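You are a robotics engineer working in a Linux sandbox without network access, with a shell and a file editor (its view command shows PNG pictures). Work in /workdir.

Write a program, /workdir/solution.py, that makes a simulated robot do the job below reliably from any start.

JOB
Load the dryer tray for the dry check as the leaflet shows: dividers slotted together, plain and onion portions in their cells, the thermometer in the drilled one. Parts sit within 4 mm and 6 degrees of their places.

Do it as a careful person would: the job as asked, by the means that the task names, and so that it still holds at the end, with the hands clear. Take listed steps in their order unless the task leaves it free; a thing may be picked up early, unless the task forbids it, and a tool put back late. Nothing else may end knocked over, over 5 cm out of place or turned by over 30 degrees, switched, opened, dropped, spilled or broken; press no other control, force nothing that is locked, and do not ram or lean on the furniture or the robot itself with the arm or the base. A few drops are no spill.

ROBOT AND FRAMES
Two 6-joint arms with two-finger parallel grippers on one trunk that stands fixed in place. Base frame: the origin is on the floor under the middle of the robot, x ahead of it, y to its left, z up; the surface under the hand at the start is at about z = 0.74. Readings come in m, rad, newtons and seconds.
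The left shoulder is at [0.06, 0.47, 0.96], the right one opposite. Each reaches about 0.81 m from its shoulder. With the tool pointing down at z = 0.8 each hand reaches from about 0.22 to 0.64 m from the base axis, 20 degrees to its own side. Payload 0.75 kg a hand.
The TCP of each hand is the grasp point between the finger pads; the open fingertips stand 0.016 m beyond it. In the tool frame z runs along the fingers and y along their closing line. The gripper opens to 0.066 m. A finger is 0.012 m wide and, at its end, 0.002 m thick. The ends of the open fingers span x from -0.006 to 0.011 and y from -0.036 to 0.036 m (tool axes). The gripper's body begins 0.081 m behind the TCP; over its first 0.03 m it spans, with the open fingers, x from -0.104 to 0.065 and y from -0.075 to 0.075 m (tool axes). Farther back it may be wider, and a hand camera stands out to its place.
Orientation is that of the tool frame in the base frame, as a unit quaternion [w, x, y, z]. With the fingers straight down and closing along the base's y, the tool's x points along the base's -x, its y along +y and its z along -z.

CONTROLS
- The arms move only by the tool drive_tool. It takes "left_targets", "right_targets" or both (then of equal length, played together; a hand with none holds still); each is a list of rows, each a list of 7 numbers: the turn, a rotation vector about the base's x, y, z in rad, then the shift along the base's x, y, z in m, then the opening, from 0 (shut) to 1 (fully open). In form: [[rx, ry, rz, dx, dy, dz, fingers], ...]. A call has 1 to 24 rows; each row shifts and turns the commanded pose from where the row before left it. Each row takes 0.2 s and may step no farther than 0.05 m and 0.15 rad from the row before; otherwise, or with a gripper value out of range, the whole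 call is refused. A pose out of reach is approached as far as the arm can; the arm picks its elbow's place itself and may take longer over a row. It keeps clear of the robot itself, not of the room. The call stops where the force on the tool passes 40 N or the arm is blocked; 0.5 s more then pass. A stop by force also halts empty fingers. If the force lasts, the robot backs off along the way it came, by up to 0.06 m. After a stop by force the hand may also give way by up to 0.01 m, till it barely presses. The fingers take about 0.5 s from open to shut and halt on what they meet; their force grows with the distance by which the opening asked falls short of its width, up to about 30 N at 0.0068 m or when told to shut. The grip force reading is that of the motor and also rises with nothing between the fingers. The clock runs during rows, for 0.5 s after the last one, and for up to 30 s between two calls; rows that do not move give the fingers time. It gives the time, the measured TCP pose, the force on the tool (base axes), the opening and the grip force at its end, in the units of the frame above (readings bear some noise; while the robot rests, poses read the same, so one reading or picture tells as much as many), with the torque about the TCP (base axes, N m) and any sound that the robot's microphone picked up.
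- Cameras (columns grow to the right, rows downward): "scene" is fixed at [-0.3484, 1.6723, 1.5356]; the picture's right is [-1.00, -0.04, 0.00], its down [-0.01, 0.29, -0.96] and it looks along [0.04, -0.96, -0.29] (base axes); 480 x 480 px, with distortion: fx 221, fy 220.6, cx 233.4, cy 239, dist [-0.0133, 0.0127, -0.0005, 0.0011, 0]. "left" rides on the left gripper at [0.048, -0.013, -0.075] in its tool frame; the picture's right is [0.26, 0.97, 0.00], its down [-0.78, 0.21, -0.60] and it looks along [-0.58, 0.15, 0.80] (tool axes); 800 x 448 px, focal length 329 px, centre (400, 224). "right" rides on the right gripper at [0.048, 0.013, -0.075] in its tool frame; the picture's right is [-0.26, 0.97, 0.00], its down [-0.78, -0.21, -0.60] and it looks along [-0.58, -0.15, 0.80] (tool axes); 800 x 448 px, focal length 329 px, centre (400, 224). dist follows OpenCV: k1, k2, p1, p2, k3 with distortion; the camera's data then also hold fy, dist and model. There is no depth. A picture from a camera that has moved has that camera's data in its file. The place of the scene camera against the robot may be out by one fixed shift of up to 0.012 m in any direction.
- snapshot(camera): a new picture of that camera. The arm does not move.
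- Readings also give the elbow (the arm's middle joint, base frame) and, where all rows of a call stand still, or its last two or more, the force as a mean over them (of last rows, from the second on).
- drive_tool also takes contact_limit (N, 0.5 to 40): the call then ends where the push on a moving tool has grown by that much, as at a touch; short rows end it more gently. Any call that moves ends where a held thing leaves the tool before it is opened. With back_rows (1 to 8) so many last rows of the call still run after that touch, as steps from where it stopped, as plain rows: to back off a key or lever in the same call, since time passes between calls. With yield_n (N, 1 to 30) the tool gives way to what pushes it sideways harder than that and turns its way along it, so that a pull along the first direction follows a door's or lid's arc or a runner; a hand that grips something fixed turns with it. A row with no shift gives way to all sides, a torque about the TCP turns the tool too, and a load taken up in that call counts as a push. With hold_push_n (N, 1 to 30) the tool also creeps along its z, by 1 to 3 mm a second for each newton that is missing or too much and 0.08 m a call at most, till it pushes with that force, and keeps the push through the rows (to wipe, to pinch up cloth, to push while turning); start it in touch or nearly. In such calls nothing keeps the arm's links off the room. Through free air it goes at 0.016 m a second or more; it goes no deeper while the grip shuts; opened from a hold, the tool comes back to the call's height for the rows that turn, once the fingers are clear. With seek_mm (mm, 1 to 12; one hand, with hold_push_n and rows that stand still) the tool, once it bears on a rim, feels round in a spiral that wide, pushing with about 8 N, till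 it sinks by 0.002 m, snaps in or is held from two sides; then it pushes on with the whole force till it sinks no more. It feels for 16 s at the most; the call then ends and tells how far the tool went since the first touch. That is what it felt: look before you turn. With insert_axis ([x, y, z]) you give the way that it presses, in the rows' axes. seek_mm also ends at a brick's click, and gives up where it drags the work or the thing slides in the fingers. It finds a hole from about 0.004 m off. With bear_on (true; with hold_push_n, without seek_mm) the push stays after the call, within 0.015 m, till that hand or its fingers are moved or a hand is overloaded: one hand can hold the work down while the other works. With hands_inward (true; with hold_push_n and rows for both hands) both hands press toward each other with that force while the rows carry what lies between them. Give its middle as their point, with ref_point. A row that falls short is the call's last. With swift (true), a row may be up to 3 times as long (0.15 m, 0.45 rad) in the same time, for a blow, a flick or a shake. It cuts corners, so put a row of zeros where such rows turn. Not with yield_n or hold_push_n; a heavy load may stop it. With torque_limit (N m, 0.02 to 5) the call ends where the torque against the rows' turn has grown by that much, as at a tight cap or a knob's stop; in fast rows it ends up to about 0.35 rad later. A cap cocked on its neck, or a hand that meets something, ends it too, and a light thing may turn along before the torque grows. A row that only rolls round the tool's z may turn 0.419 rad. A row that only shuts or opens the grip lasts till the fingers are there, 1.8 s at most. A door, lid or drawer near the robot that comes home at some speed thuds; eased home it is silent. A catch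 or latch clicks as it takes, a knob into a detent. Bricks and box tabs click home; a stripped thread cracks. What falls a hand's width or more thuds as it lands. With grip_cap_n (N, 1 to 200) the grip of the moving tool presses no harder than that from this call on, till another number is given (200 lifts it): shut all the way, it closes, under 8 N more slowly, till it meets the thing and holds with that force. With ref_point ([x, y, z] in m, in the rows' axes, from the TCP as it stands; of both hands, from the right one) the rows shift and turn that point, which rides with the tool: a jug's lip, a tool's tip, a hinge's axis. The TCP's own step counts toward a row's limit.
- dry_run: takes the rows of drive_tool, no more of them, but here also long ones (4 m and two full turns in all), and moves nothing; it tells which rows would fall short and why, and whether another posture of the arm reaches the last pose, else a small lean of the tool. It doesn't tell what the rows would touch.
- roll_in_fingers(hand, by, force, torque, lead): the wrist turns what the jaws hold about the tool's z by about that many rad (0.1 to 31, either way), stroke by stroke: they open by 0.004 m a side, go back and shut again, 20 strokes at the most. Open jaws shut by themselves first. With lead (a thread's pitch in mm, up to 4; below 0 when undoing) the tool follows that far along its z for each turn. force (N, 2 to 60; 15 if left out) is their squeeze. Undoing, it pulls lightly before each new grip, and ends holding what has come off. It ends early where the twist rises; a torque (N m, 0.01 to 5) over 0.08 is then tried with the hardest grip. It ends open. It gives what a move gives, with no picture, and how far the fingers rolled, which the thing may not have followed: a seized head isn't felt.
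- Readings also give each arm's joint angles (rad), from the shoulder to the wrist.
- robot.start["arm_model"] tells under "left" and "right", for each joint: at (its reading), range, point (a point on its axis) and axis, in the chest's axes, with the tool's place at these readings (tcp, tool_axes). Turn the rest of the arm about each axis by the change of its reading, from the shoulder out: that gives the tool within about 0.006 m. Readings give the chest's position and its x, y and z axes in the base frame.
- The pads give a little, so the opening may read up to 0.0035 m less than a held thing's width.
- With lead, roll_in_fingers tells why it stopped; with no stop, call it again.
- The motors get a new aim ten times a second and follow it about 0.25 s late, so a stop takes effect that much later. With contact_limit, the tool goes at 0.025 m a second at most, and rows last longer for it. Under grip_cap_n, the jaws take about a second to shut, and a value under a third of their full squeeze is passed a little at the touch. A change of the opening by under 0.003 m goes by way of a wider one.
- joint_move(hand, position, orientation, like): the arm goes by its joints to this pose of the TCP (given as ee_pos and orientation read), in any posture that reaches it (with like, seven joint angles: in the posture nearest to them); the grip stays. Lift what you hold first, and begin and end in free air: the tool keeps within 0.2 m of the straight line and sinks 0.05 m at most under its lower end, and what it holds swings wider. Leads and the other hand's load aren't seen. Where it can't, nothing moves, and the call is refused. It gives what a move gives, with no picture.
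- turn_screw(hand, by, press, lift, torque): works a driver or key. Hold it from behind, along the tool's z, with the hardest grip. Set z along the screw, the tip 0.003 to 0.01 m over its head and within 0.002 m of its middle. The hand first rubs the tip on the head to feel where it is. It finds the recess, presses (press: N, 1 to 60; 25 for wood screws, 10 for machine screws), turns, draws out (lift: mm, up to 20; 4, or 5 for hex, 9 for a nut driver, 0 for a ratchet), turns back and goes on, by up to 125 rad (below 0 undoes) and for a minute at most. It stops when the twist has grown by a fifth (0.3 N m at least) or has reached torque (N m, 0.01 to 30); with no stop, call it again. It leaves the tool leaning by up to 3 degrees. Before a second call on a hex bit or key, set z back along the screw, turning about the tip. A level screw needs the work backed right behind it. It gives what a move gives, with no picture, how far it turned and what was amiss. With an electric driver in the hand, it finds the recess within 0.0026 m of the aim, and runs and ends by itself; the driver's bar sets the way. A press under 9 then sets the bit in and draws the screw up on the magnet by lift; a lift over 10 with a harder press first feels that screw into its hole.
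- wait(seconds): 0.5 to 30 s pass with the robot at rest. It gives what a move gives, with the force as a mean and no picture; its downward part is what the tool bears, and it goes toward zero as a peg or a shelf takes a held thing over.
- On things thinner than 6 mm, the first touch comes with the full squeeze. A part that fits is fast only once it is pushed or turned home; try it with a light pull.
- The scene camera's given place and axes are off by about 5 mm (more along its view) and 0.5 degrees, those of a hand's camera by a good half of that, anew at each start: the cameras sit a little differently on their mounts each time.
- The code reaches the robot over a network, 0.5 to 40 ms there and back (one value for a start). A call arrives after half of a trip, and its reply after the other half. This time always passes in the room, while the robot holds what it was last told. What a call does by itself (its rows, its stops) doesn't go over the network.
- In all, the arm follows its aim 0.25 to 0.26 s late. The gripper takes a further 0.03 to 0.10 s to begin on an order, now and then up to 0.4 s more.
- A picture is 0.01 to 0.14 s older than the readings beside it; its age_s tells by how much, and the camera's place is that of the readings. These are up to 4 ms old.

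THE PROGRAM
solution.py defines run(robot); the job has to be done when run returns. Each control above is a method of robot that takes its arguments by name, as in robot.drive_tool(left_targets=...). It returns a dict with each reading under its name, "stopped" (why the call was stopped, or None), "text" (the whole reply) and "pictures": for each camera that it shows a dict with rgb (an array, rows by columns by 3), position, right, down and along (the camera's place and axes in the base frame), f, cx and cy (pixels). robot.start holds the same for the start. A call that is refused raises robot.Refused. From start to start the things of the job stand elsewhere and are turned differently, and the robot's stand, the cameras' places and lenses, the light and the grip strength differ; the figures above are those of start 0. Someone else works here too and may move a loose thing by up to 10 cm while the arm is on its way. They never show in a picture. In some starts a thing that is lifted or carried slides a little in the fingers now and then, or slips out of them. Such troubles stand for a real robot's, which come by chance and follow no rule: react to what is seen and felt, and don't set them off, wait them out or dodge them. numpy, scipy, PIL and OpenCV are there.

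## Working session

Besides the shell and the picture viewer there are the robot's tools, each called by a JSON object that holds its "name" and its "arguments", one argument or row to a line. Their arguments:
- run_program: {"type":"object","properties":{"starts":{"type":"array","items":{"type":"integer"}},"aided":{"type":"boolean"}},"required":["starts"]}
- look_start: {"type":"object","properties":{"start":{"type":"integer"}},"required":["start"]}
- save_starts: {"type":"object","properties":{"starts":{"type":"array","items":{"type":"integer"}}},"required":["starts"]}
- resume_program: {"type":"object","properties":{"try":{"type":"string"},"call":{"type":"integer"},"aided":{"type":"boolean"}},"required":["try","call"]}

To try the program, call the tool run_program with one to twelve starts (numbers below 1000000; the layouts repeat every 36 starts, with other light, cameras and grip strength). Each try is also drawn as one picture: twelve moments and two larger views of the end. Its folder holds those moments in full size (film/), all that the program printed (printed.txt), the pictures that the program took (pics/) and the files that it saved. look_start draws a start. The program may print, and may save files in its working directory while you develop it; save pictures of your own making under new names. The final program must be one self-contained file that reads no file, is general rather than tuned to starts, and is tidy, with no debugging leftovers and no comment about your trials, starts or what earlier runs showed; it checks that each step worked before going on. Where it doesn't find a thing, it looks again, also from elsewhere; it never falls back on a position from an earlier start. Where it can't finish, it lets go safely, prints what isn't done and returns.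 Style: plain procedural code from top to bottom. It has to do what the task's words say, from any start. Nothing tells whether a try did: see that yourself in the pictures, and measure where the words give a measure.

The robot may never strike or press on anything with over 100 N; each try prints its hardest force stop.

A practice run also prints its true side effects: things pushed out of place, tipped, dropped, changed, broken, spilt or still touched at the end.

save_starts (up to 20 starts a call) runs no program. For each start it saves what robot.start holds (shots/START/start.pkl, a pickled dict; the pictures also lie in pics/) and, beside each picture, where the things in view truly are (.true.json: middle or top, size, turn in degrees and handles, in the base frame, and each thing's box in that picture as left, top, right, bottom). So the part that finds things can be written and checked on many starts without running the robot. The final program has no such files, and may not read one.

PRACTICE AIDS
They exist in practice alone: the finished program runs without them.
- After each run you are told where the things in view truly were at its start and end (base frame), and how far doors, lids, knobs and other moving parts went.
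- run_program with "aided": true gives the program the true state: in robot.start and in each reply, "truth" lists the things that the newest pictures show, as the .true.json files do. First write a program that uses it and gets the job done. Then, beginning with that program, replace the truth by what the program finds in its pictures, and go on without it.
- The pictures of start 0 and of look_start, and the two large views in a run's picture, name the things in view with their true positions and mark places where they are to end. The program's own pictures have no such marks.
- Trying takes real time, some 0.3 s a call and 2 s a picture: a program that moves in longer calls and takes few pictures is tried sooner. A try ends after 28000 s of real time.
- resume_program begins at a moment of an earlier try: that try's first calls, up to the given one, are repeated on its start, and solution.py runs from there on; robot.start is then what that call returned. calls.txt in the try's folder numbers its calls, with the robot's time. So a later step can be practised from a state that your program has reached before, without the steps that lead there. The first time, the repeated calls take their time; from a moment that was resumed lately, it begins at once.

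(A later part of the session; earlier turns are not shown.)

View /workdir/v/a.png

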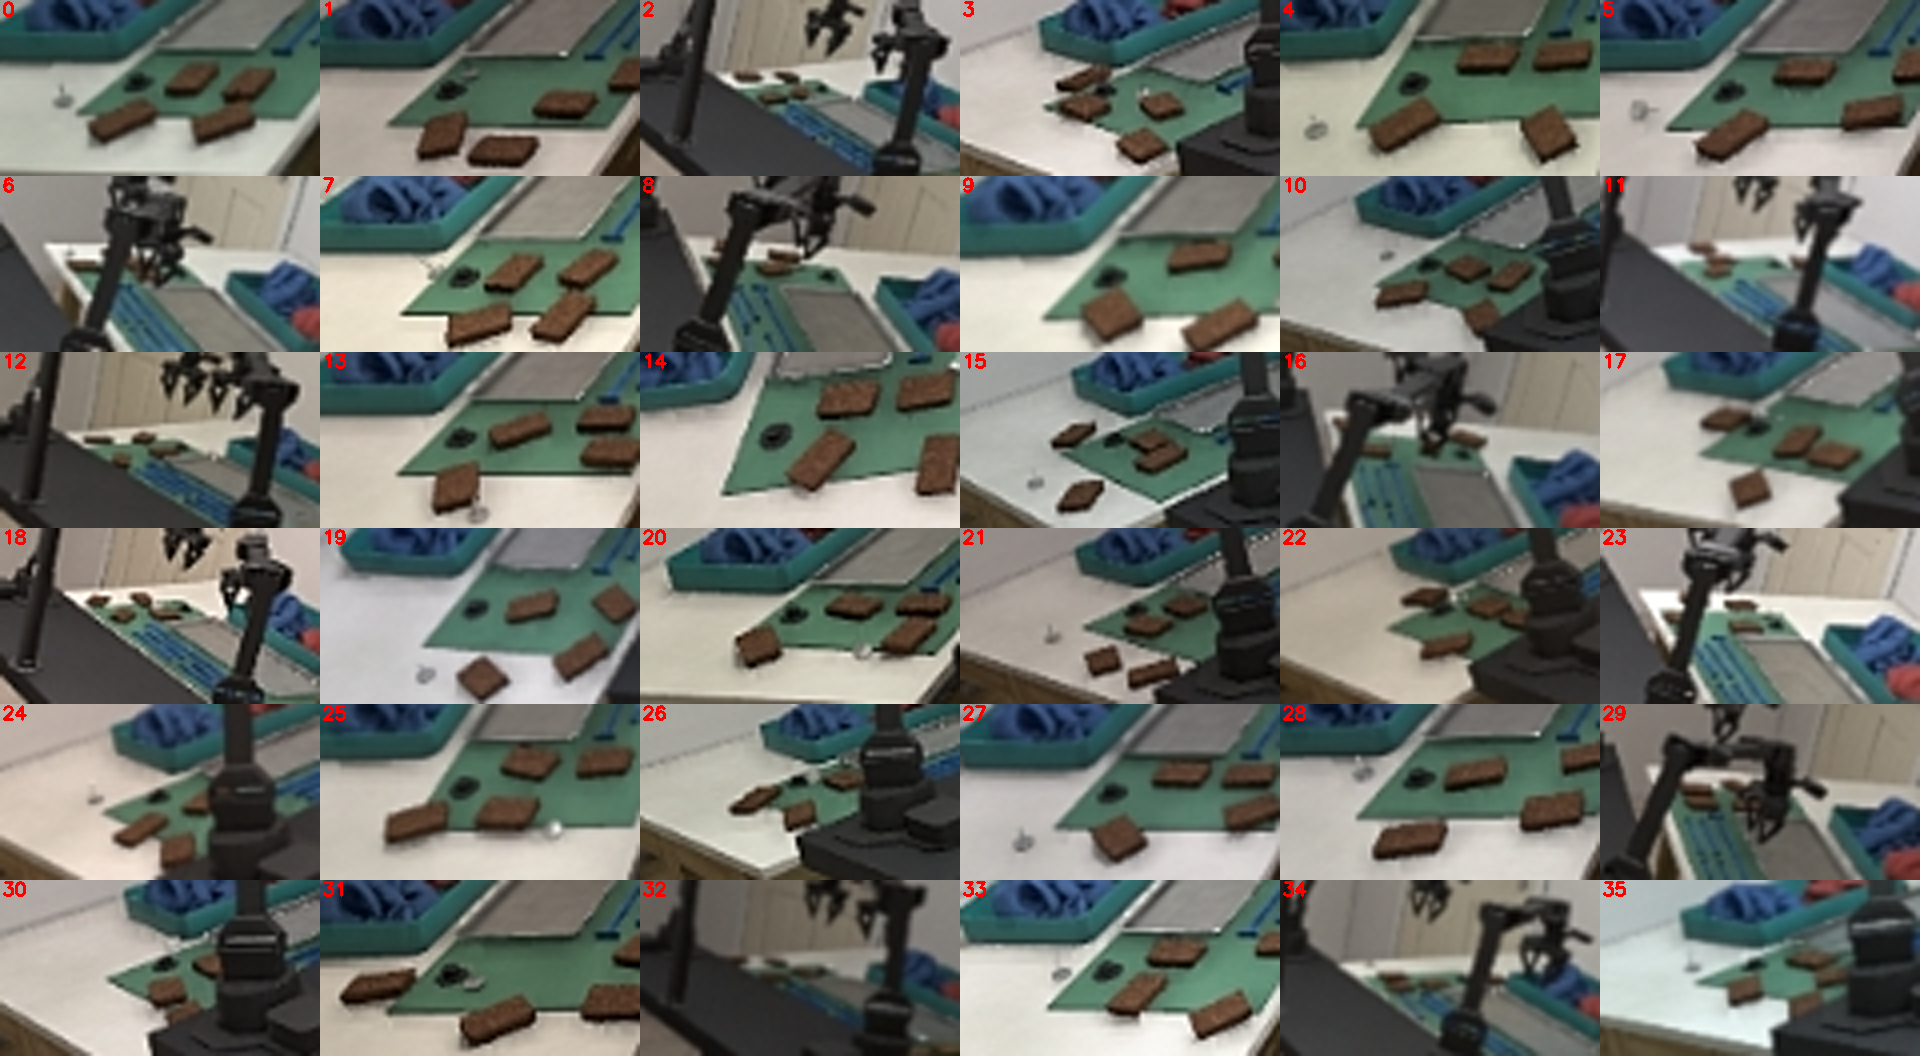

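View /workdir/v/b.png

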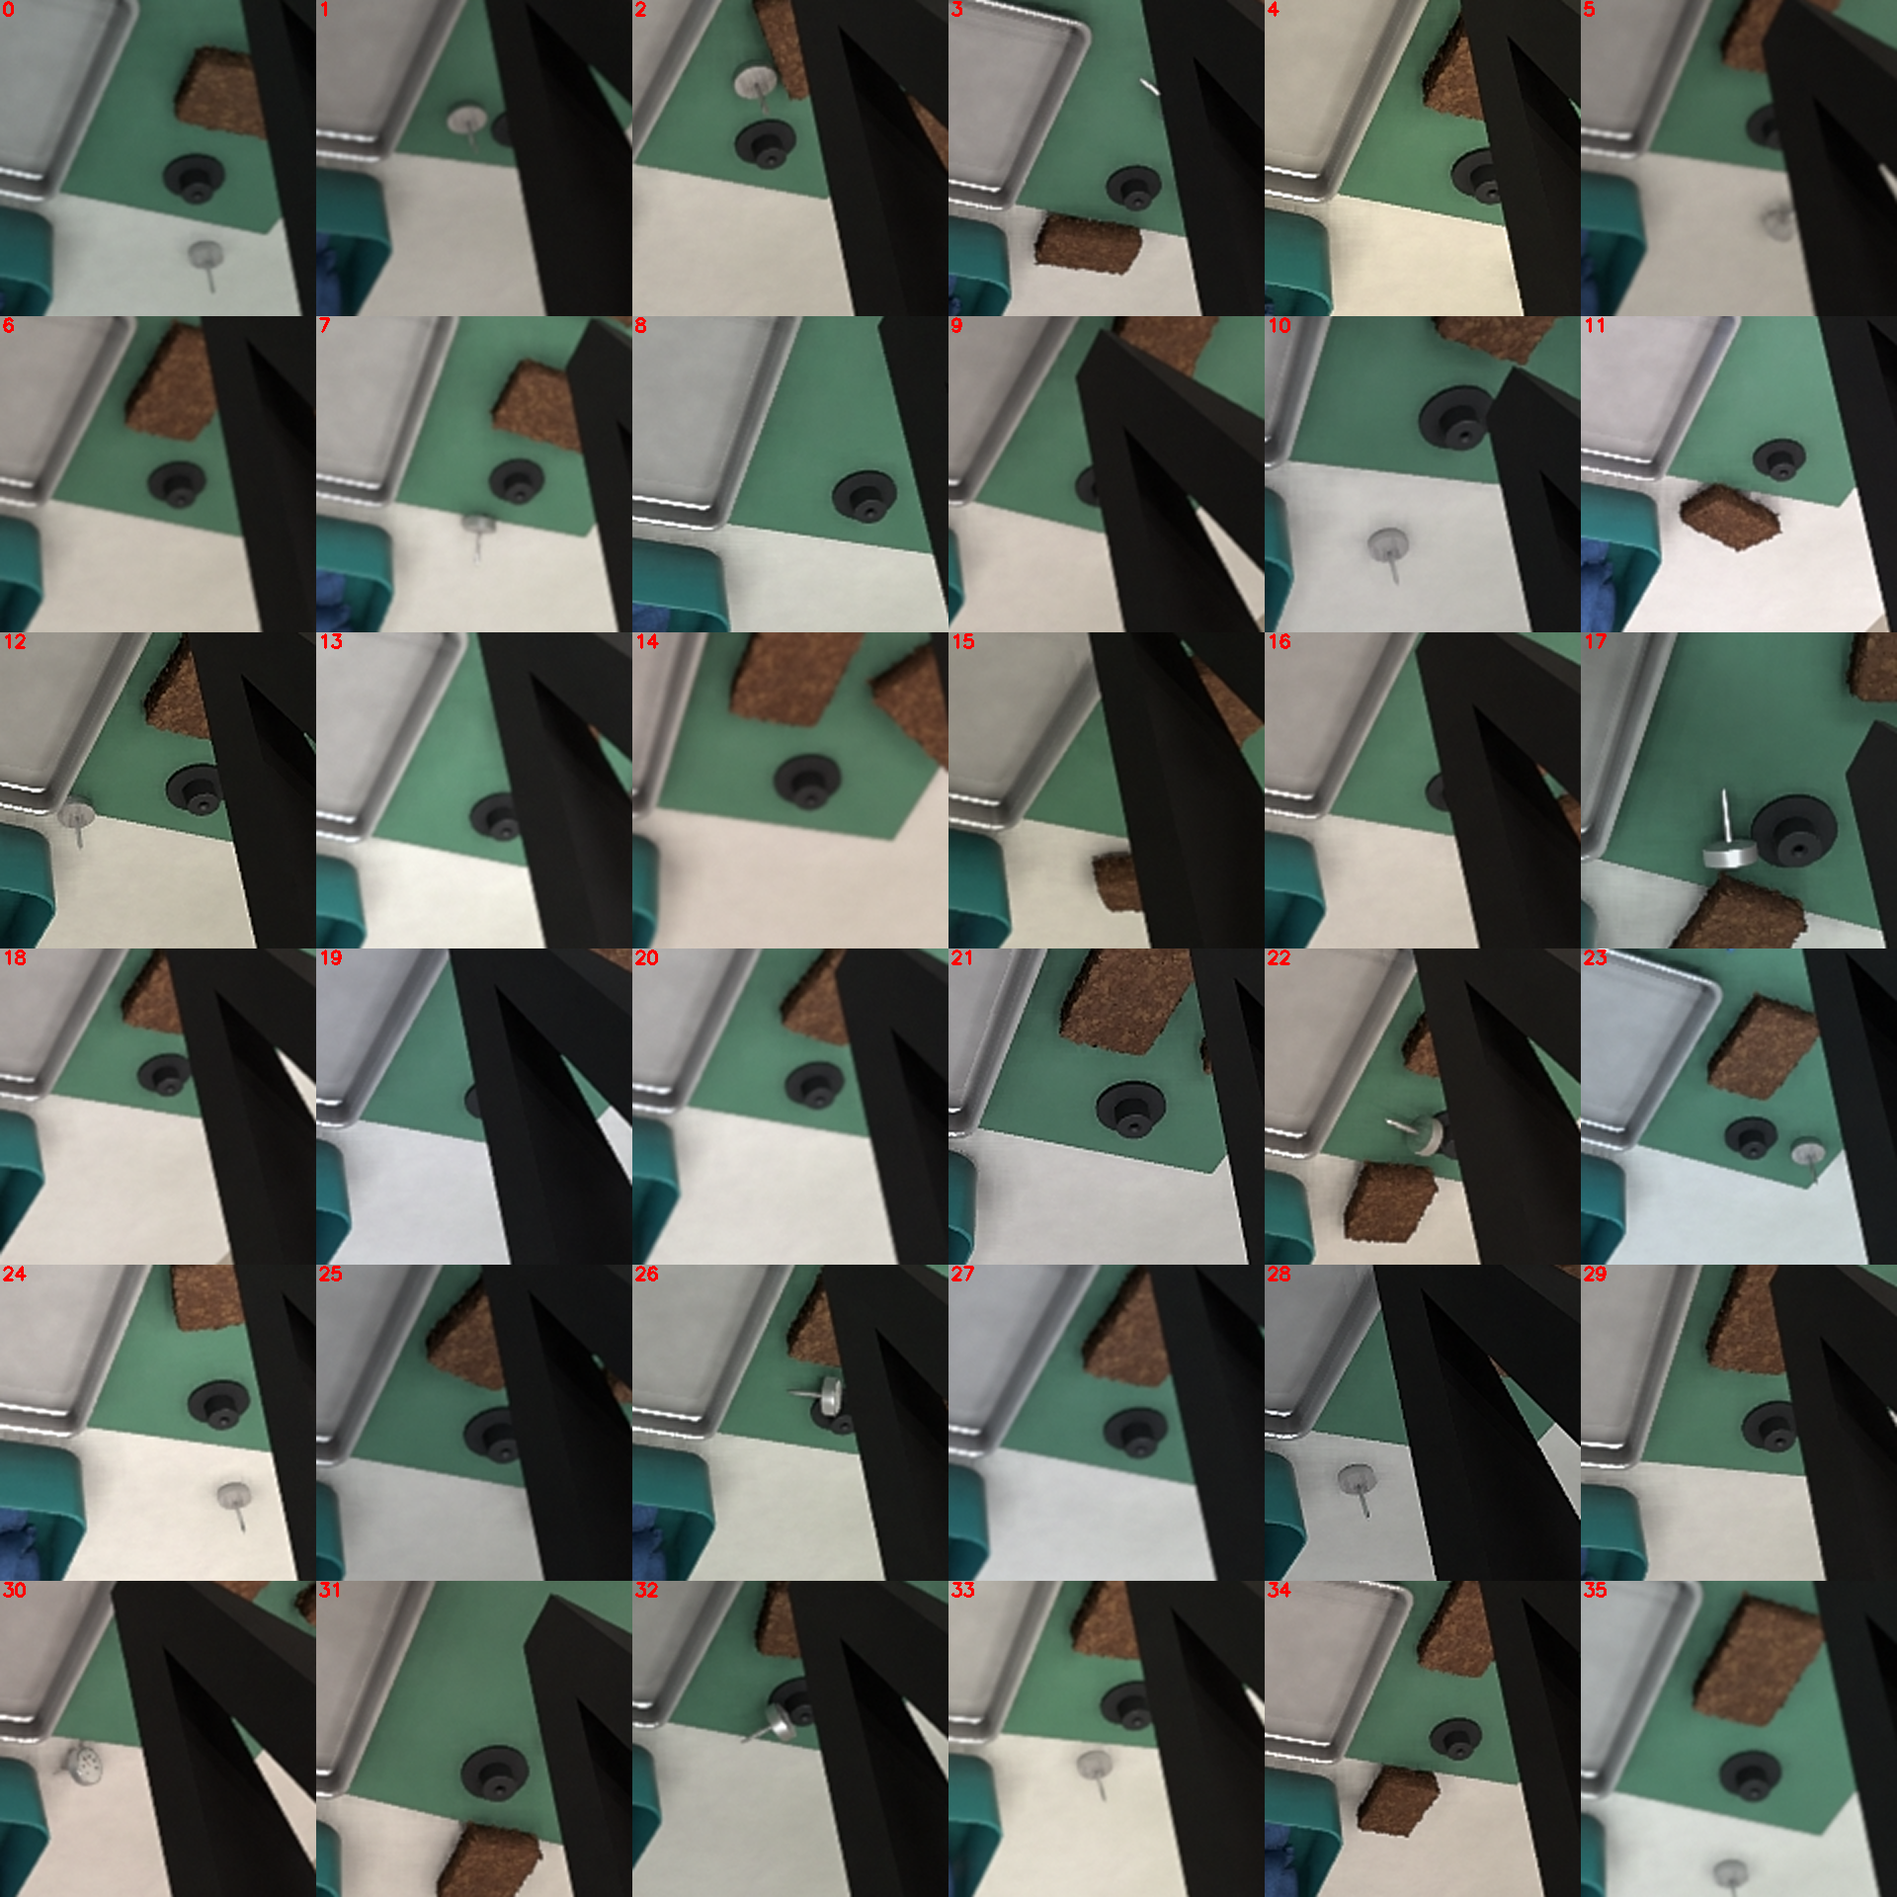

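```bash
cd /workdir; cat > solution.py <<'E'
import numpy as np, time, pickle
from scipy.spatial.transform import Rotation as Rot
def pose(r,h):
    q=r[h+'_orientation']
    return np.array(r[h+'_ee_pos']),Rot.from_quat([q[1],q[2],q[3],q[0]])
DOWN=Rot.from_matrix(np.diag([-1.,1,-1]))
def run(robot):
    r=robot.start
    cmd={h:list(pose(r,h)) for h in('left','right')}
    def go(h,p,R,g,**kw):
        p0,R0=cmd[h]
        d=np.array(p)-p0; w=(R*R0.inv()).as_rotvec()
        n=int(max(np.ceil(np.linalg.norm(d)/0.04),np.ceil(np.linalg.norm(w)/0.14),1))
        t=time.time()
        r=robot.drive_tool(**{h+'_targets':[[*(w/n),*(d/n),g]]*n},**kw)
        cmd[h]=[np.array(p),R]
        pm,Rm=pose(r,h)
        print(h,'err',np.round((pm-p)*1000,1),np.round(np.degrees((Rm*R.inv()).as_rotvec()),2),r['stopped'],list(r['pictures']),round(time.time()-t,2),r['t'])
        return r
    r=go('right',[0.55,-0.33,0.95],Rot.from_rotvec([0,-0.2,0])*DOWN,0)
    print(r['text']); print(r.keys())
    r=robot.snapshot(camera='right'); print(r['text']); print(r.keys())
    r=go('right',[0.66,-0.33,0.93],Rot.from_rotvec([0,-0.3,0])*DOWN,1)
    robot.snapshot(camera='right')
    r=go('right',[0.66,-0.25,0.93],Rot.from_rotvec([0,-0.7,0])*DOWN,1)
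    robot.snapshot(camera='right')
    r=go('right',[0.66,-0.40,0.93],Rot.from_rotvec([0,-0.7,0])*DOWN,1)
    robot.snapshot(camera='right')
    r=go('right',[0.66,-0.33,0.86],Rot.from_rotvec([0,-0.7,0])*DOWN,1)
    robot.snapshot(camera='right')
    r=go('right',[0.55,-0.33,0.95],DOWN,1)
    r=go('left',[0.55,0.33,0.95],DOWN,0)
    robot.snapshot(camera='left')
    r=go('left',[0.66,0.36,0.83],DOWN,1)
    robot.snapshot(camera='left')
    print(r['text'])
E
```

```text
(no output)
```

{"name": "run_program", "arguments": {
  "starts": [0],
  "aided": true
}}

```text
start 0: the program ran to its end; ended at 12 s after 15 calls; force stops 0; side effects: none; picture: runs/004_start0/film.png
truly, at the start (base frame, m): dryer tray middle [0.579, -0.03, 0.758], turned -90.0 degrees; long divider middle [0.431, -0.03, 0.756], turned -90.0 degrees; cross divider middle [0.348, 0.085, 0.756], turned -90.0 degrees; cross divider middle [0.348, -0.145, 0.756], turned -90.0 degrees; cross divider middle [0.388, 0.085, 0.756], turned -90.0 degrees; cross divider middle [0.388, -0.145, 0.756], turned -90.0 degrees; plain beef portion middle [0.431, 0.34, 0.759], turned 91.0 degrees; plain beef portion middle [0.417, 0.454, 0.756], turned 38.0 degrees; plain beef portion middle [0.539, 0.327, 0.759], turned -87.0 degrees; plain beef portion middle [0.582, 0.453, 0.756], turned -125.0 degrees; onion beef portion middle [0.386, -0.345, 0.759], turned 3.0 degrees; onion beef portion middle [0.351, -0.501, 0.756], turned -161.0 degrees; onion beef portion middle [0.506, -0.345, 0.759], turned -5.0 degrees; onion beef portion middle [0.508, -0.525, 0.751], turned -159.0 degrees; onion beef portion middle [0.626, -0.345, 0.759], turned 3.0 degrees; drilled onion portion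 middle [0.643, -0.489, 0.758], turned -15.0 degrees
truly, at the end (base frame, m): dryer tray middle [0.579, -0.03, 0.758], turned -90.0 degrees; long divider middle [0.431, -0.03, 0.756], turned -90.0 degrees; cross divider middle [0.348, 0.085, 0.756], turned -90.0 degrees; cross divider middle [0.388, 0.085, 0.756], turned -90.0 degrees; plain beef portion middle [0.431, 0.34, 0.759], turned 91.0 degrees; plain beef portion middle [0.417, 0.454, 0.756], turned 38.0 degrees; plain beef portion middle [0.539, 0.327, 0.759], turned -87.0 degrees; plain beef portion middle [0.582, 0.453, 0.756], turned -125.0 degrees; onion beef portion middle [0.386, -0.345, 0.759], turned 3.0 degrees; onion beef portion middle [0.351, -0.501, 0.756], turned -161.0 degrees; onion beef portion middle [0.506, -0.345, 0.759], turned -5.0 degrees; onion beef portion middle [0.508, -0.525, 0.751], turned -159.0 degrees; onion beef portion middle [0.626, -0.345, 0.759], turned 3.0 degrees; drilled onion portion middle [0.643, -0.489, 0.758], turned -15.0 degrees; button thermometer middle [0.734, 0.383, 0.76], turned -80.0 degrees; thermometer stand middle [0.636, 0.33, 0.758], turned -90.0 degrees
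-0.05, -0.19, -0.05]
left_grip_width: 0.066
left_grip_force: 0.1
left_joint angles: [0.897, 0.253, 0.0, 1.414, 0.003, 1.487, 0.895]
left_elbow: [0.1435, 0.3661, 1.2337]
right_ee_pos: [0.5454, -0.3292, 0.9523]
right_orientation: [0.096, 0.0, 0.995, 0.005]
right_force: [-14.3, -4.7, -1.9]
right_ft_torque: [-0.18, 0.36, -0.07]
right_grip_width: 0.0003
right_grip_force: 23.6
right_joint angles: [0.3, 0.414, 0.0, 1.367, -0.051, 1.176, 0.316]
right_elbow: [0.2261, -0.4184, 1.2119]
right joints allow a turn about the tool's z of: [2.618, -3.316]
chest position: [0.0, 0.0, 0.96]
chest axes: [[1.0, 0.0, 0.0], [0.0, 1.0, 0.0], [0.0, 0.0, 1.0]]
dict_keys(['stopped', 'text', 't', 'left_ee_pos', 'left_orientation', 'left_force', 'left_ft_torque', 'left_grip_width', 'left_grip_force', 'left_joint angles', 'left_elbow', 'right_ee_pos', 'right_orientation', 'right_force', 'right_ft_torque', 'right_grip_width', 'right_grip_force', 'right_joint angles', 'right_elbow', "right joints allow a turn about the tool's z of", 'chest position', 'chest axes', 'truth', 'pictures'])
taken
dict_keys(['stopped', 'text', 'taken', 'truth', 'pictures'])
right err [-5.7 -0.2 -2.7] [0.81 0.17 0.01] None [] 0.59 3.3
right err [ -3.3  -2.1 -28.4] [-0.51  2.66  0.06] None [] 0.8 4.5
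right err [ -0.7  -0.5 -22.3] [0.03 2.29 0.25] None [] 0.84 5.9
right err [-4.4 -5.6 -1.9] [0.22 0.7  0.08] None [] 0.76 7.0
right err [ -2.3  -2.2 -20.2] [0.11 1.38 0.11] None [] 0.91 8.6
left err [-4.1 -1.6  2.7] [-0.57  0.11  0.11] None [] 1.11 10.7
left err [-10.9   0.4  -3.8] [-0.69  0.8   0.23] None [] 0.98 12.2
t: 12.2
left_ee_pos: [0.6491, 0.3604, 0.8262]
left_orientation: [-0.007, -0.002, 1.0, -0.006]
left_force: [-13.1, 2.2, 1.2]
left_ft_torque: [0.07, -0.21, 0.05]
left_grip_width: 0.066
left_grip_force: 0.0
left_joint angles: [0.18, 1.227, 0.0, 0.276, 0.014, 1.653, 0.183]
left_elbow: [0.3593, 0.4144, 1.0047]
left hand out of reach, approached as far as the arm can: row 5 (row 5: joint 2 at its end (1 is at the shoulder); short by 0.005 m and 0.0 rad)
right_ee_pos: [0.5477, -0.3322, 0.9317]
right_orientation: [-0.012, 0.0, 1.0, 0.002]
right_force: [0.9, 1.2, -5.3]
right_ft_torque: [0.01, -0.37, -0.03]
right_grip_width: 0.066
right_grip_force: 0.2
right_joint angles: [0.271, 0.585, 0.0, 1.14, 0.01, 1.442, 0.267]
right_elbow: [0.2671, -0.4122, 1.178]
left joints allow a turn about the tool's z of: [3.142, -2.793]
chest position: [0.0, 0.0, 0.96]
chest axes: [[1.0, 0.0, 0.0], [0.0, 1.0, 0.0], [0.0, 0.0, 1.0]]
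```

```bash
cd /workdir; ls -R runs/004_start0; cat runs/004_start0/calls.txt; head -c 1500 runs/004_start0/printed.txt
```

```text
runs/004_start0:
calls.txt
film
film.png
pics
printed.txt
solution.py

runs/004_start0/film:
00_0s.png
01_0s.png
02_6s.png
03_6s.png
04_6s.png
05_6s.png
06_12s.png
07_12s.png
08_12s.png
09_12s.png
10_12s.png
11_12s.png

runs/004_start0/pics:
000_left.json
000_left.png
000_right.json
000_right.png
000_scene.json
000_scene.png
002_right.json
002_right.png
004_right.json
004_right.png
006_right.json
006_right.png
009_right.json
009_right.png
011_right.json
011_right.png
014_left.json
014_left.png
017_left.json
017_left.png
1 2.2 s drive_tool
2 2.2 s snapshot
3 3.3 s drive_tool
4 3.4 s snapshot
5 4.5 s drive_tool
6 4.5 s snapshot
7 5.9 s drive_tool
8 5.9 s snapshot
9 7.0 s drive_tool
10 7.0 s snapshot
11 8.6 s drive_tool
12 10.7 s drive_tool
13 10.7 s snapshot
14 12.2 s drive_tool
15 12.3 s snapshot
right err [-4.6  0.8  2.3] [0.57 0.44 0.06] None [] 1.09 2.2
t: 2.2
left_ee_pos: [0.3267, 0.1342, 1.007]
left_orientation: [-0.005, 0.001, 1.0, 0.004]
left_force: [-1.9, 1.0, -1.3]
left_ft_torque: [-0.05, -0.19, -0.05]
left_grip_width: 0.066
left_grip_force: 0.1
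left_joint angles: [0.897, 0.253, 0.0, 1.414, 0.003, 1.487, 0.895]
left_elbow: [0.1435, 0.3661, 1.2337]
right_ee_pos: [0.5454, -0.3292, 0.9523]
right_orientation: [0.096, 0.0, 0.995, 0.005]
right_force: [-14.3, -4.7, -1.9]
right_ft_torque: [-0.18, 0.36, -0.07]
right_grip_width: 0.0003
right_grip_force: 23.6
right_joint angles: [0.3, 0.414, 0.0, 1.367, -0.051, 1.176, 0.316]
right_elbow: [0.2261, -0.4184, 1.2119]
right joints allow a turn about the tool's z of: [2.618, -3.316]
chest position: [0.0, 0.0, 0.96]
chest axes: [[1.0, 0.0, 0.0], [0.0, 1.0, 0.0], [0.0, 0.0, 1.0]]
dict_keys(['stopped', 'text', 't', 'left_ee_pos', 'left_orientation', 'left_force', 'left_ft_torque', 'left_grip_width', 'left_grip_force', 'left_joint angles', 'left_elbow', 'right_ee_pos', 'right_orientation', 'right_force', 'right_ft_torque', 'right_grip_width', 'right_grip_force', 'right_joint angles', 'right_elbow', "right joints allow a turn about the tool's z of", 'chest position', 'chest axes', 'truth', 'pictures'])
taken
dict_keys(['stopped', 'text', 'taken', 'truth', 'pictures'])
right err [-5.7 -0.2 -2.7] [0.81 0.17 0.01] None [] 0.59 3.3
right err [ -3.3  -2.1 -28.4] [-0.51  2.66  0.06] None [] 0.8 4.5
right err [ -0.7  -0.5 -22.3] [0.03 2.
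```

View /workdir/runs/004_start0/film.png

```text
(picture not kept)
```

```bash
cd /workdir; cat > mont.py <<'E'
import sys,cv2,numpy as np
# mont.py out cols scale files...
out,cols,sc=sys.argv[1],int(sys.argv[2]),float(sys.argv[3])
ims=[]
for f in sys.argv[4:]:
    im=cv2.imread(f)
    if 'scene' not in f and im.shape[:2]==(448,800): im=im[::-1,::-1].copy()
    im=cv2.resize(im,None,fx=sc,fy=sc,interpolation=cv2.INTER_AREA if sc<1 else cv2.INTER_CUBIC)
    cv2.putText(im,f.split('/')[-1][:-4],(3,16),0,0.55,(0,255,255),2)
    ims.append(im)
H=max(i.shape[0] for i in ims);W=max(i.shape[1] for i in ims)
ims=[cv2.copyMakeBorder(i,0,H-i.shape[0],0,W-i.shape[1],0) for i in ims]
while len(ims)%cols: ims.append(np.zeros_like(ims[0]))
cv2.imwrite(out,np.vstack([np.hstack(ims[i:i+cols]) for i in range(0,len(ims),cols)]))
E
P=runs/004_start0/pics; python3 mont.py v/a.png 2 1 $P/002_right.png $P/004_right.png $P/006_right.png $P/009_right.png $P/011_right.png $P/014_left.png $P/017_left.png
```

```text
(no output)
```

View /workdir/v/a.png

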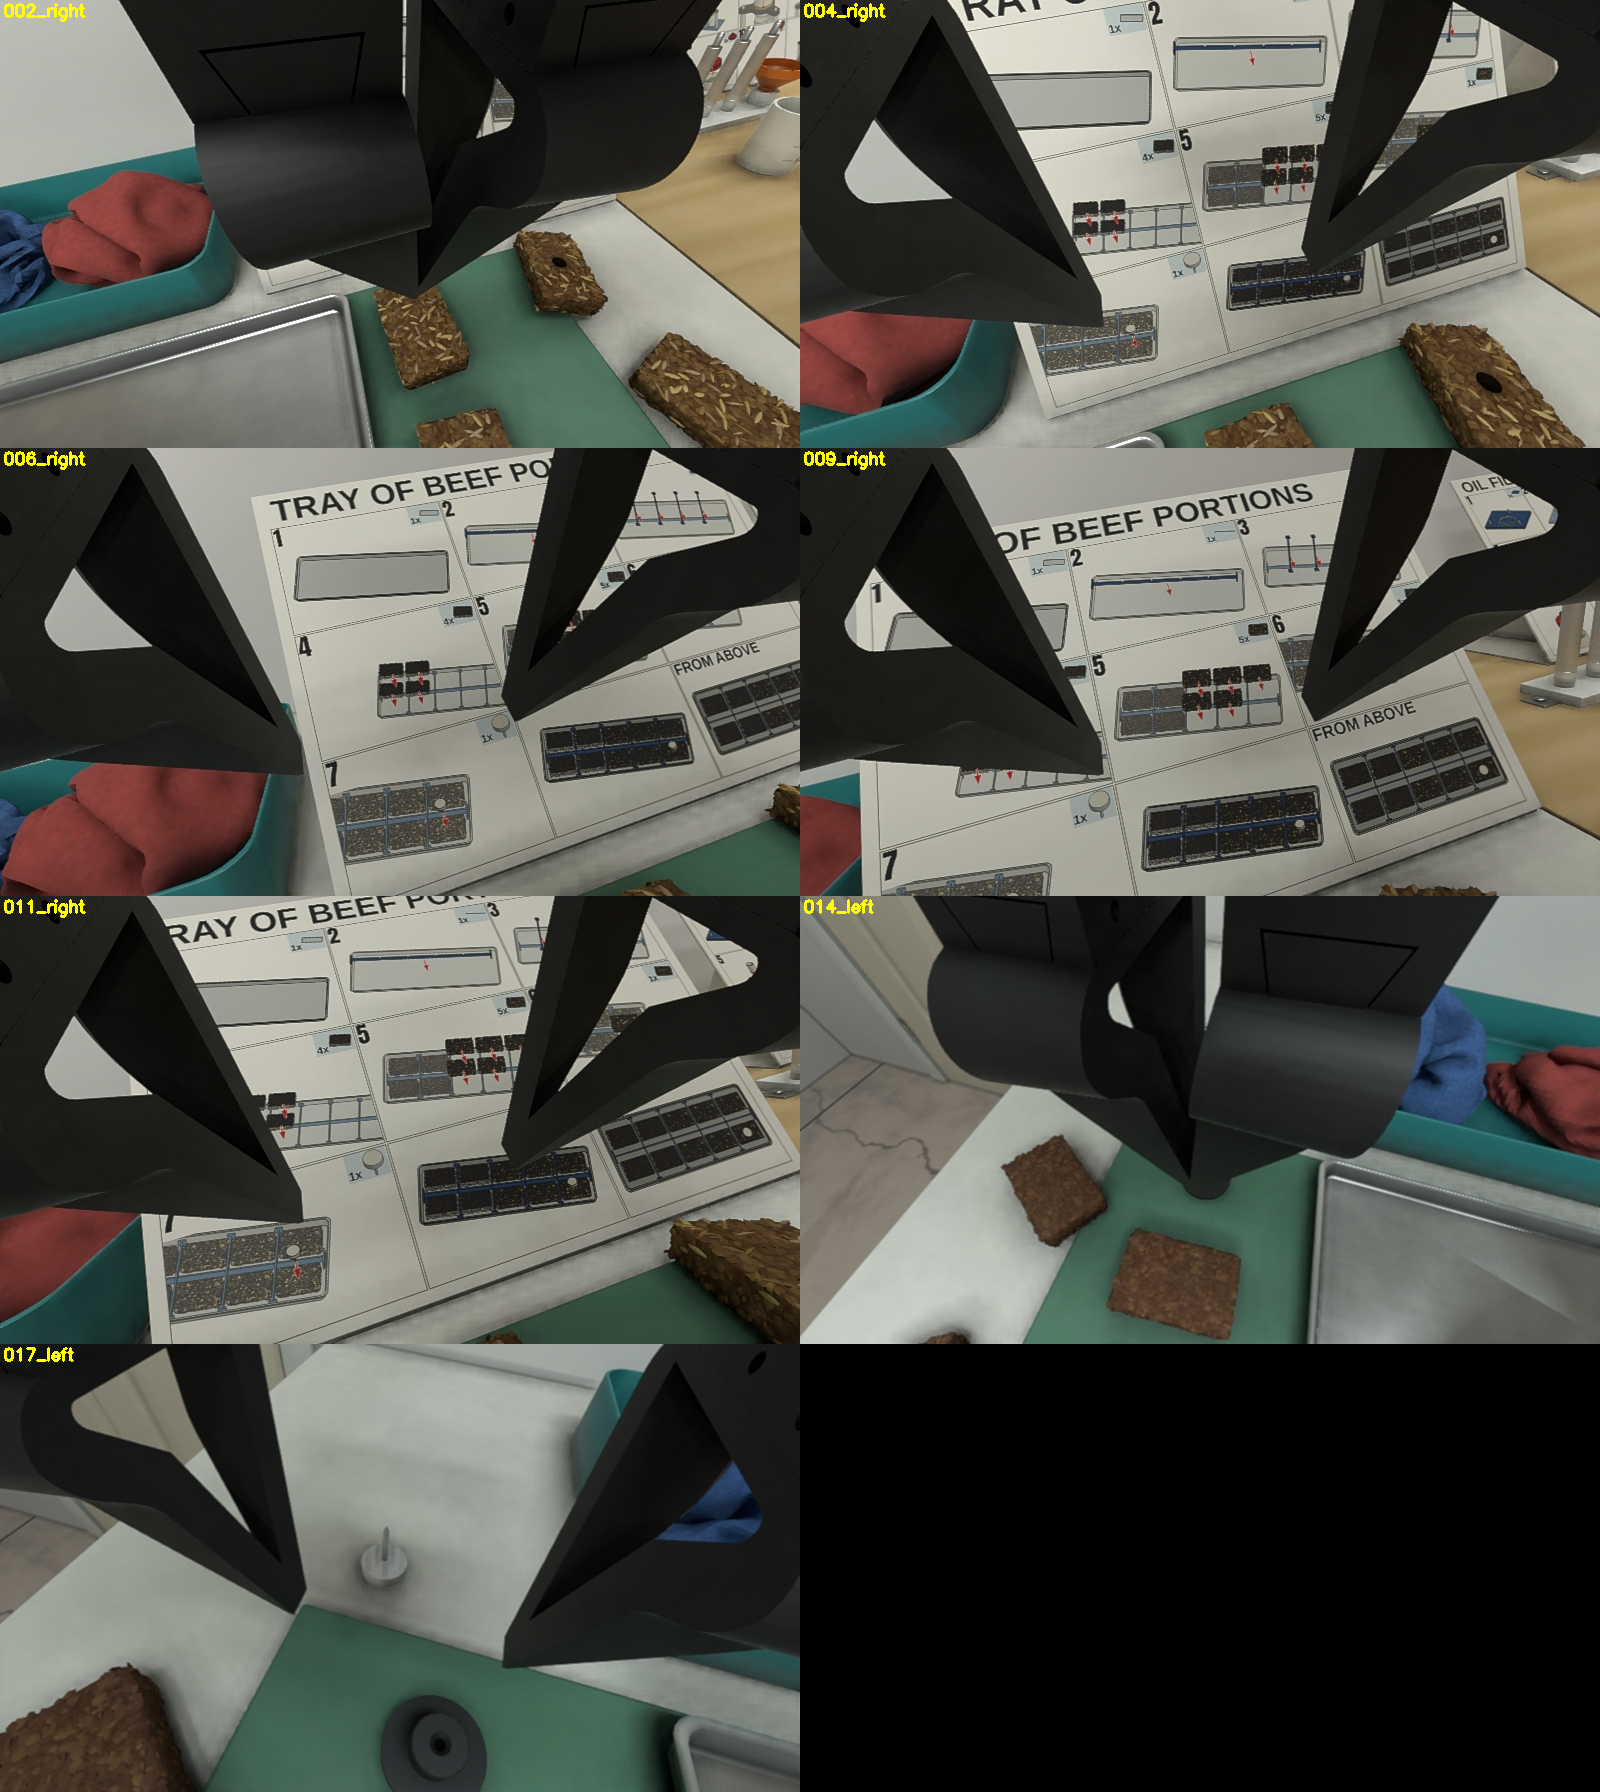

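```bash
cd /workdir; P=runs/004_start0/pics; python3 - <<'E'
import cv2,numpy as np
P='runs/004_start0/pics/'
a=cv2.imread(P+'009_right.png')[::-1,::-1]
b=cv2.imread(P+'011_right.png')[::-1,::-1]
c=cv2.imread(P+'004_right.png')[::-1,::-1]
def z(im,x0,y0,x1,y1,s=4,g=0.6):
    t=cv2.resize(im[y0:y1,x0:x1].copy(),None,fx=s,fy=s,interpolation=cv2.INTER_CUBIC)
    return (255*(t/255.)**g).astype(np.uint8)
cv2.imwrite('v/a.png',np.vstack([z(a,330,250,730,430),z(b,400,170,800,350)]))
E
```

```text
(no output)
```

View /workdir/v/a.png

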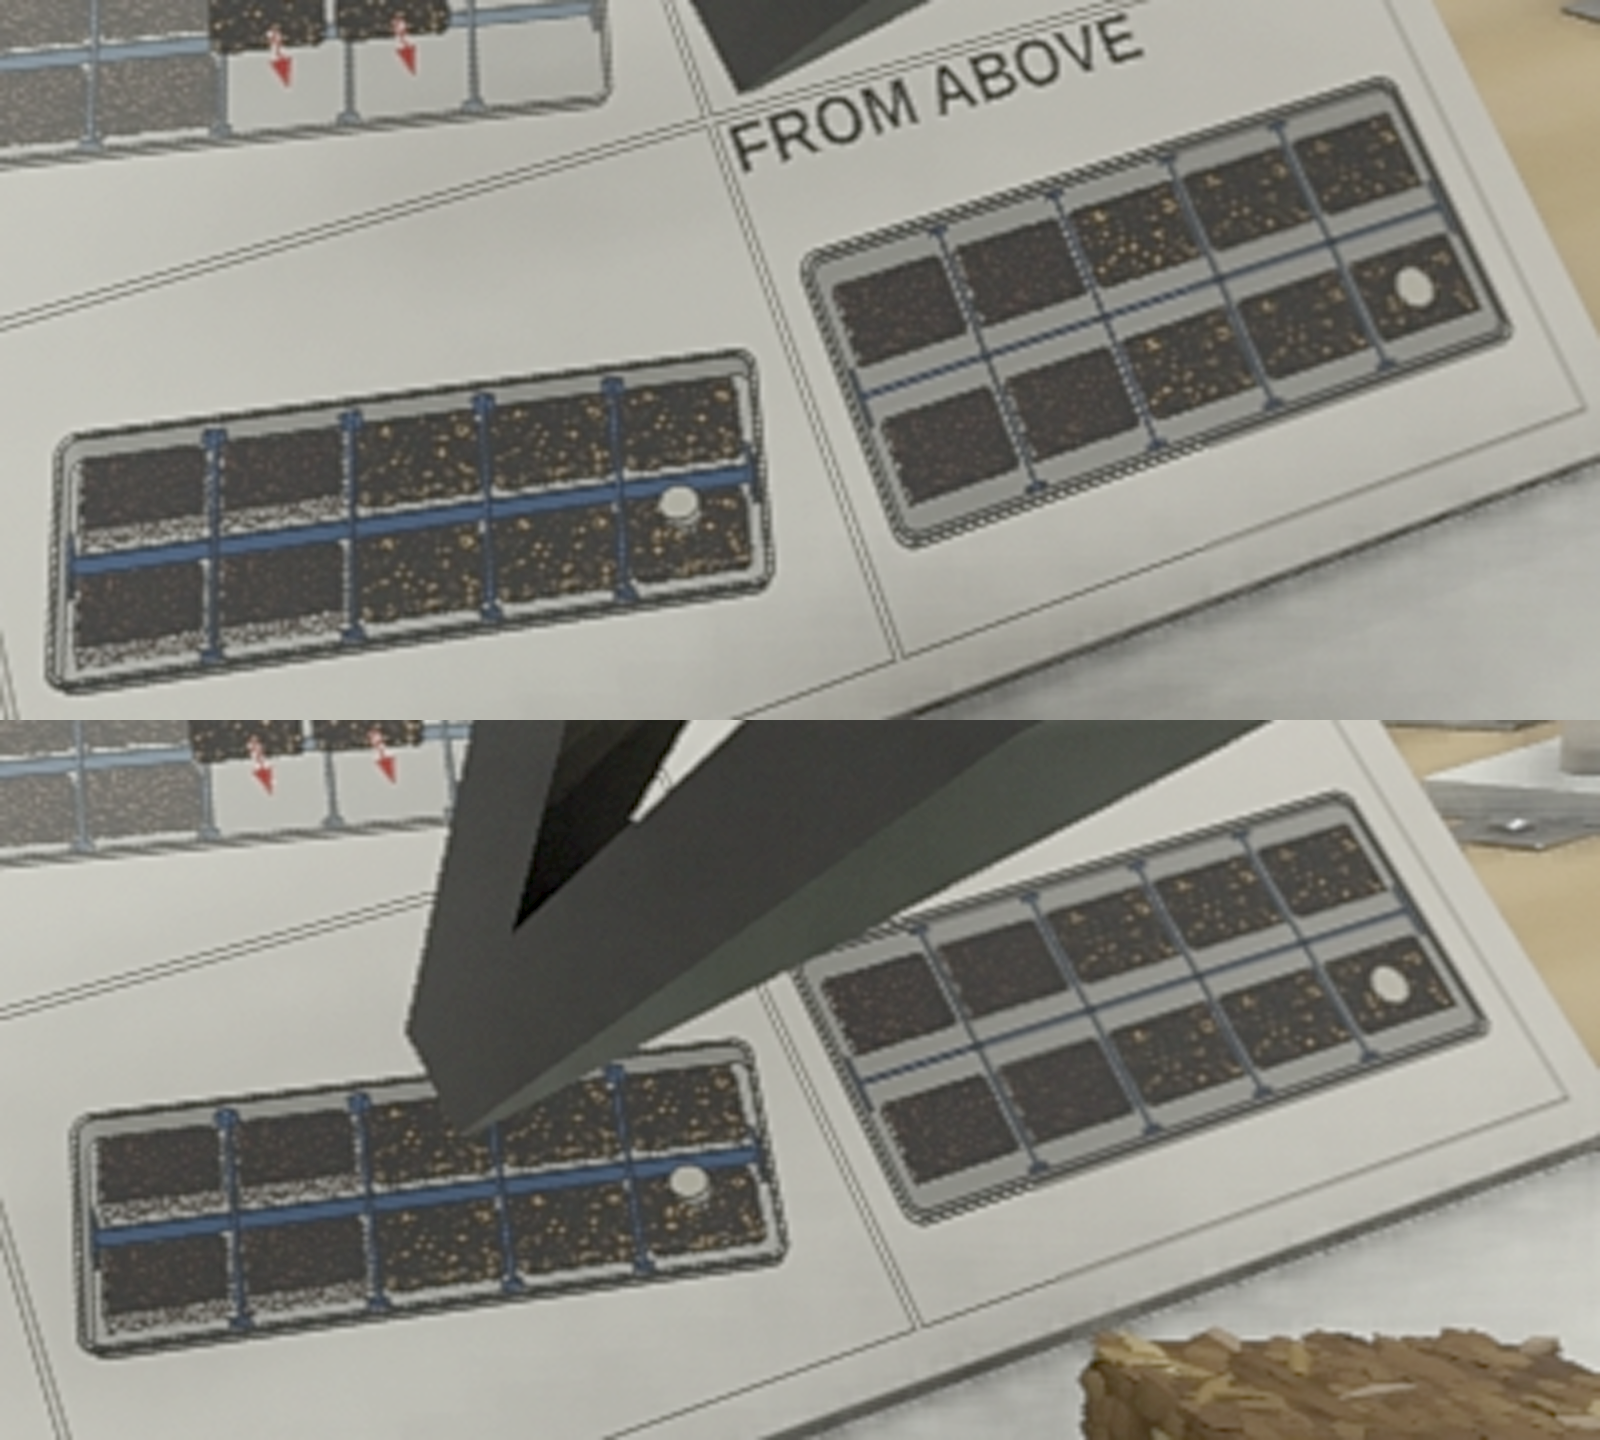

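```bash
cd /workdir; cat > lib0.py <<'E'
import numpy as np, time, pickle, os
from scipy.spatial.transform import Rotation as Rot
DOWN=Rot.from_matrix(np.diag([-1.,1,-1]))
def pose(r,h):
    q=r[h+'_orientation']
    return np.array(r[h+'_ee_pos']),Rot.from_quat([q[1],q[2],q[3],q[0]])
def rv(x,y,z): return Rot.from_rotvec(np.radians([x,y,z]))
class Dev:
    def __init__(s,robot):
        s.robot=robot; r=robot.start; s.r=r
        s.cmd={h:list(pose(r,h)) for h in('left','right')}
        s.g={'left':1,'right':1}
        s.log=[dict(kind='start',r={k:v for k,v in r.items() if k!='pictures'},cams={c:{k:v for k,v in p.items() if k!='rgb'} for c,p in r['pictures'].items()})]
        s.n=0
    def go(s,h,p,R,g=None,step=0.04,extra=0,quiet=False,tag='',**kw):
        if g is None: g=s.g[h]
        s.g[h]=g
        p0,R0=s.cmd[h]
        d=np.array(p)-p0; w=(R*R0.inv()).as_rotvec()
        n=int(max(np.ceil(np.linalg.norm(d)/step),np.ceil(np.linalg.norm(w)/0.14),1))
        n=min(n,24-extra)
        r=s.robot.drive_tool(**{h+'_targets':[[*(w/n),*(d/n),g]]*n+[[0]*6+[g]]*extra},**kw)
        s.cmd[h]=[np.array(p,float),R]; s.r=r
        pm,Rm=pose(r,h)
        if not quiet: print(tag,h,np.round(p,3),'err',np.round((pm-p)*1000,1),np.round(np.degrees((Rm*R.inv()).as_rotvec()),2),r['stopped'],'F',r[h+'_force'],r[h+'_grip_width'],[l for l in r['text'].split('\n') if 'reach' in l or 'sound' in l])
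        s.log.append(dict(kind='go',tag=tag,h=h,p=np.array(p,float),R=R.as_matrix(),r={k:v for k,v in r.items() if k!='pictures'}))
        return r
    def wait(s,t,h,tag=''):
        r=s.robot.wait(seconds=t); s.r=r
        s.log.append(dict(kind='wait',tag=tag,h=h,p=s.cmd[h][0],R=s.cmd[h][1].as_matrix(),r={k:v for k,v in r.items() if k!='pictures'}))
        return r
    def snap(s,c):
        r=s.robot.snapshot(camera=c)
        s.log.append(dict(kind='snap',h=c,pic=r['pictures'][c],truth=r.get('truth'),r={k:v for k,v in s.r.items() if k!='pictures'}))
        return r
    def save(s):
        pickle.dump(s.log,open('log.pkl','wb'))
E
cat > exp1.py <<'E'
def run(robot):
    print(os.getcwd(), os.path.exists('/workdir/lib0.py'))
    D=Dev(robot)
    for h,sg in(('left',1),):
        p=np.array([0.5,0.2*sg,0.86])
        D.go(h,p,DOWN)
        D.wait(2,h);D.wait(2,h)
        for ax in range(3):
            for k,s in enumerate([1]*10+[-1]*20+[1]*10):
                p=p.copy();p[ax]+=s*(0.003 if ax==2 else 0.0015)
                D.go(h,p,DOWN,quiet=True,tag='ax%d'%ax)
        rng=np.random.default_rng(0)
        for i in range(40):
            a=rng.uniform(-0.9,0.1); rad=rng.uniform(0.3,0.58)
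            p=np.array([0.06+rad*np.cos(a),0.47+rad*np.sin(a),rng.uniform(0.85,0.95)])
            R=rv(rng.uniform(-15,15),rng.uniform(-15,5),0)*rv(0,0,rng.uniform(-100,30))*DOWN
            D.go(h,p,R,tag='rand')
            D.wait(1,h,tag='randw')
            D.snap(h)
    D.save()
E
cat lib0.py exp1.py > solution.py
```

```text
(no output)
```

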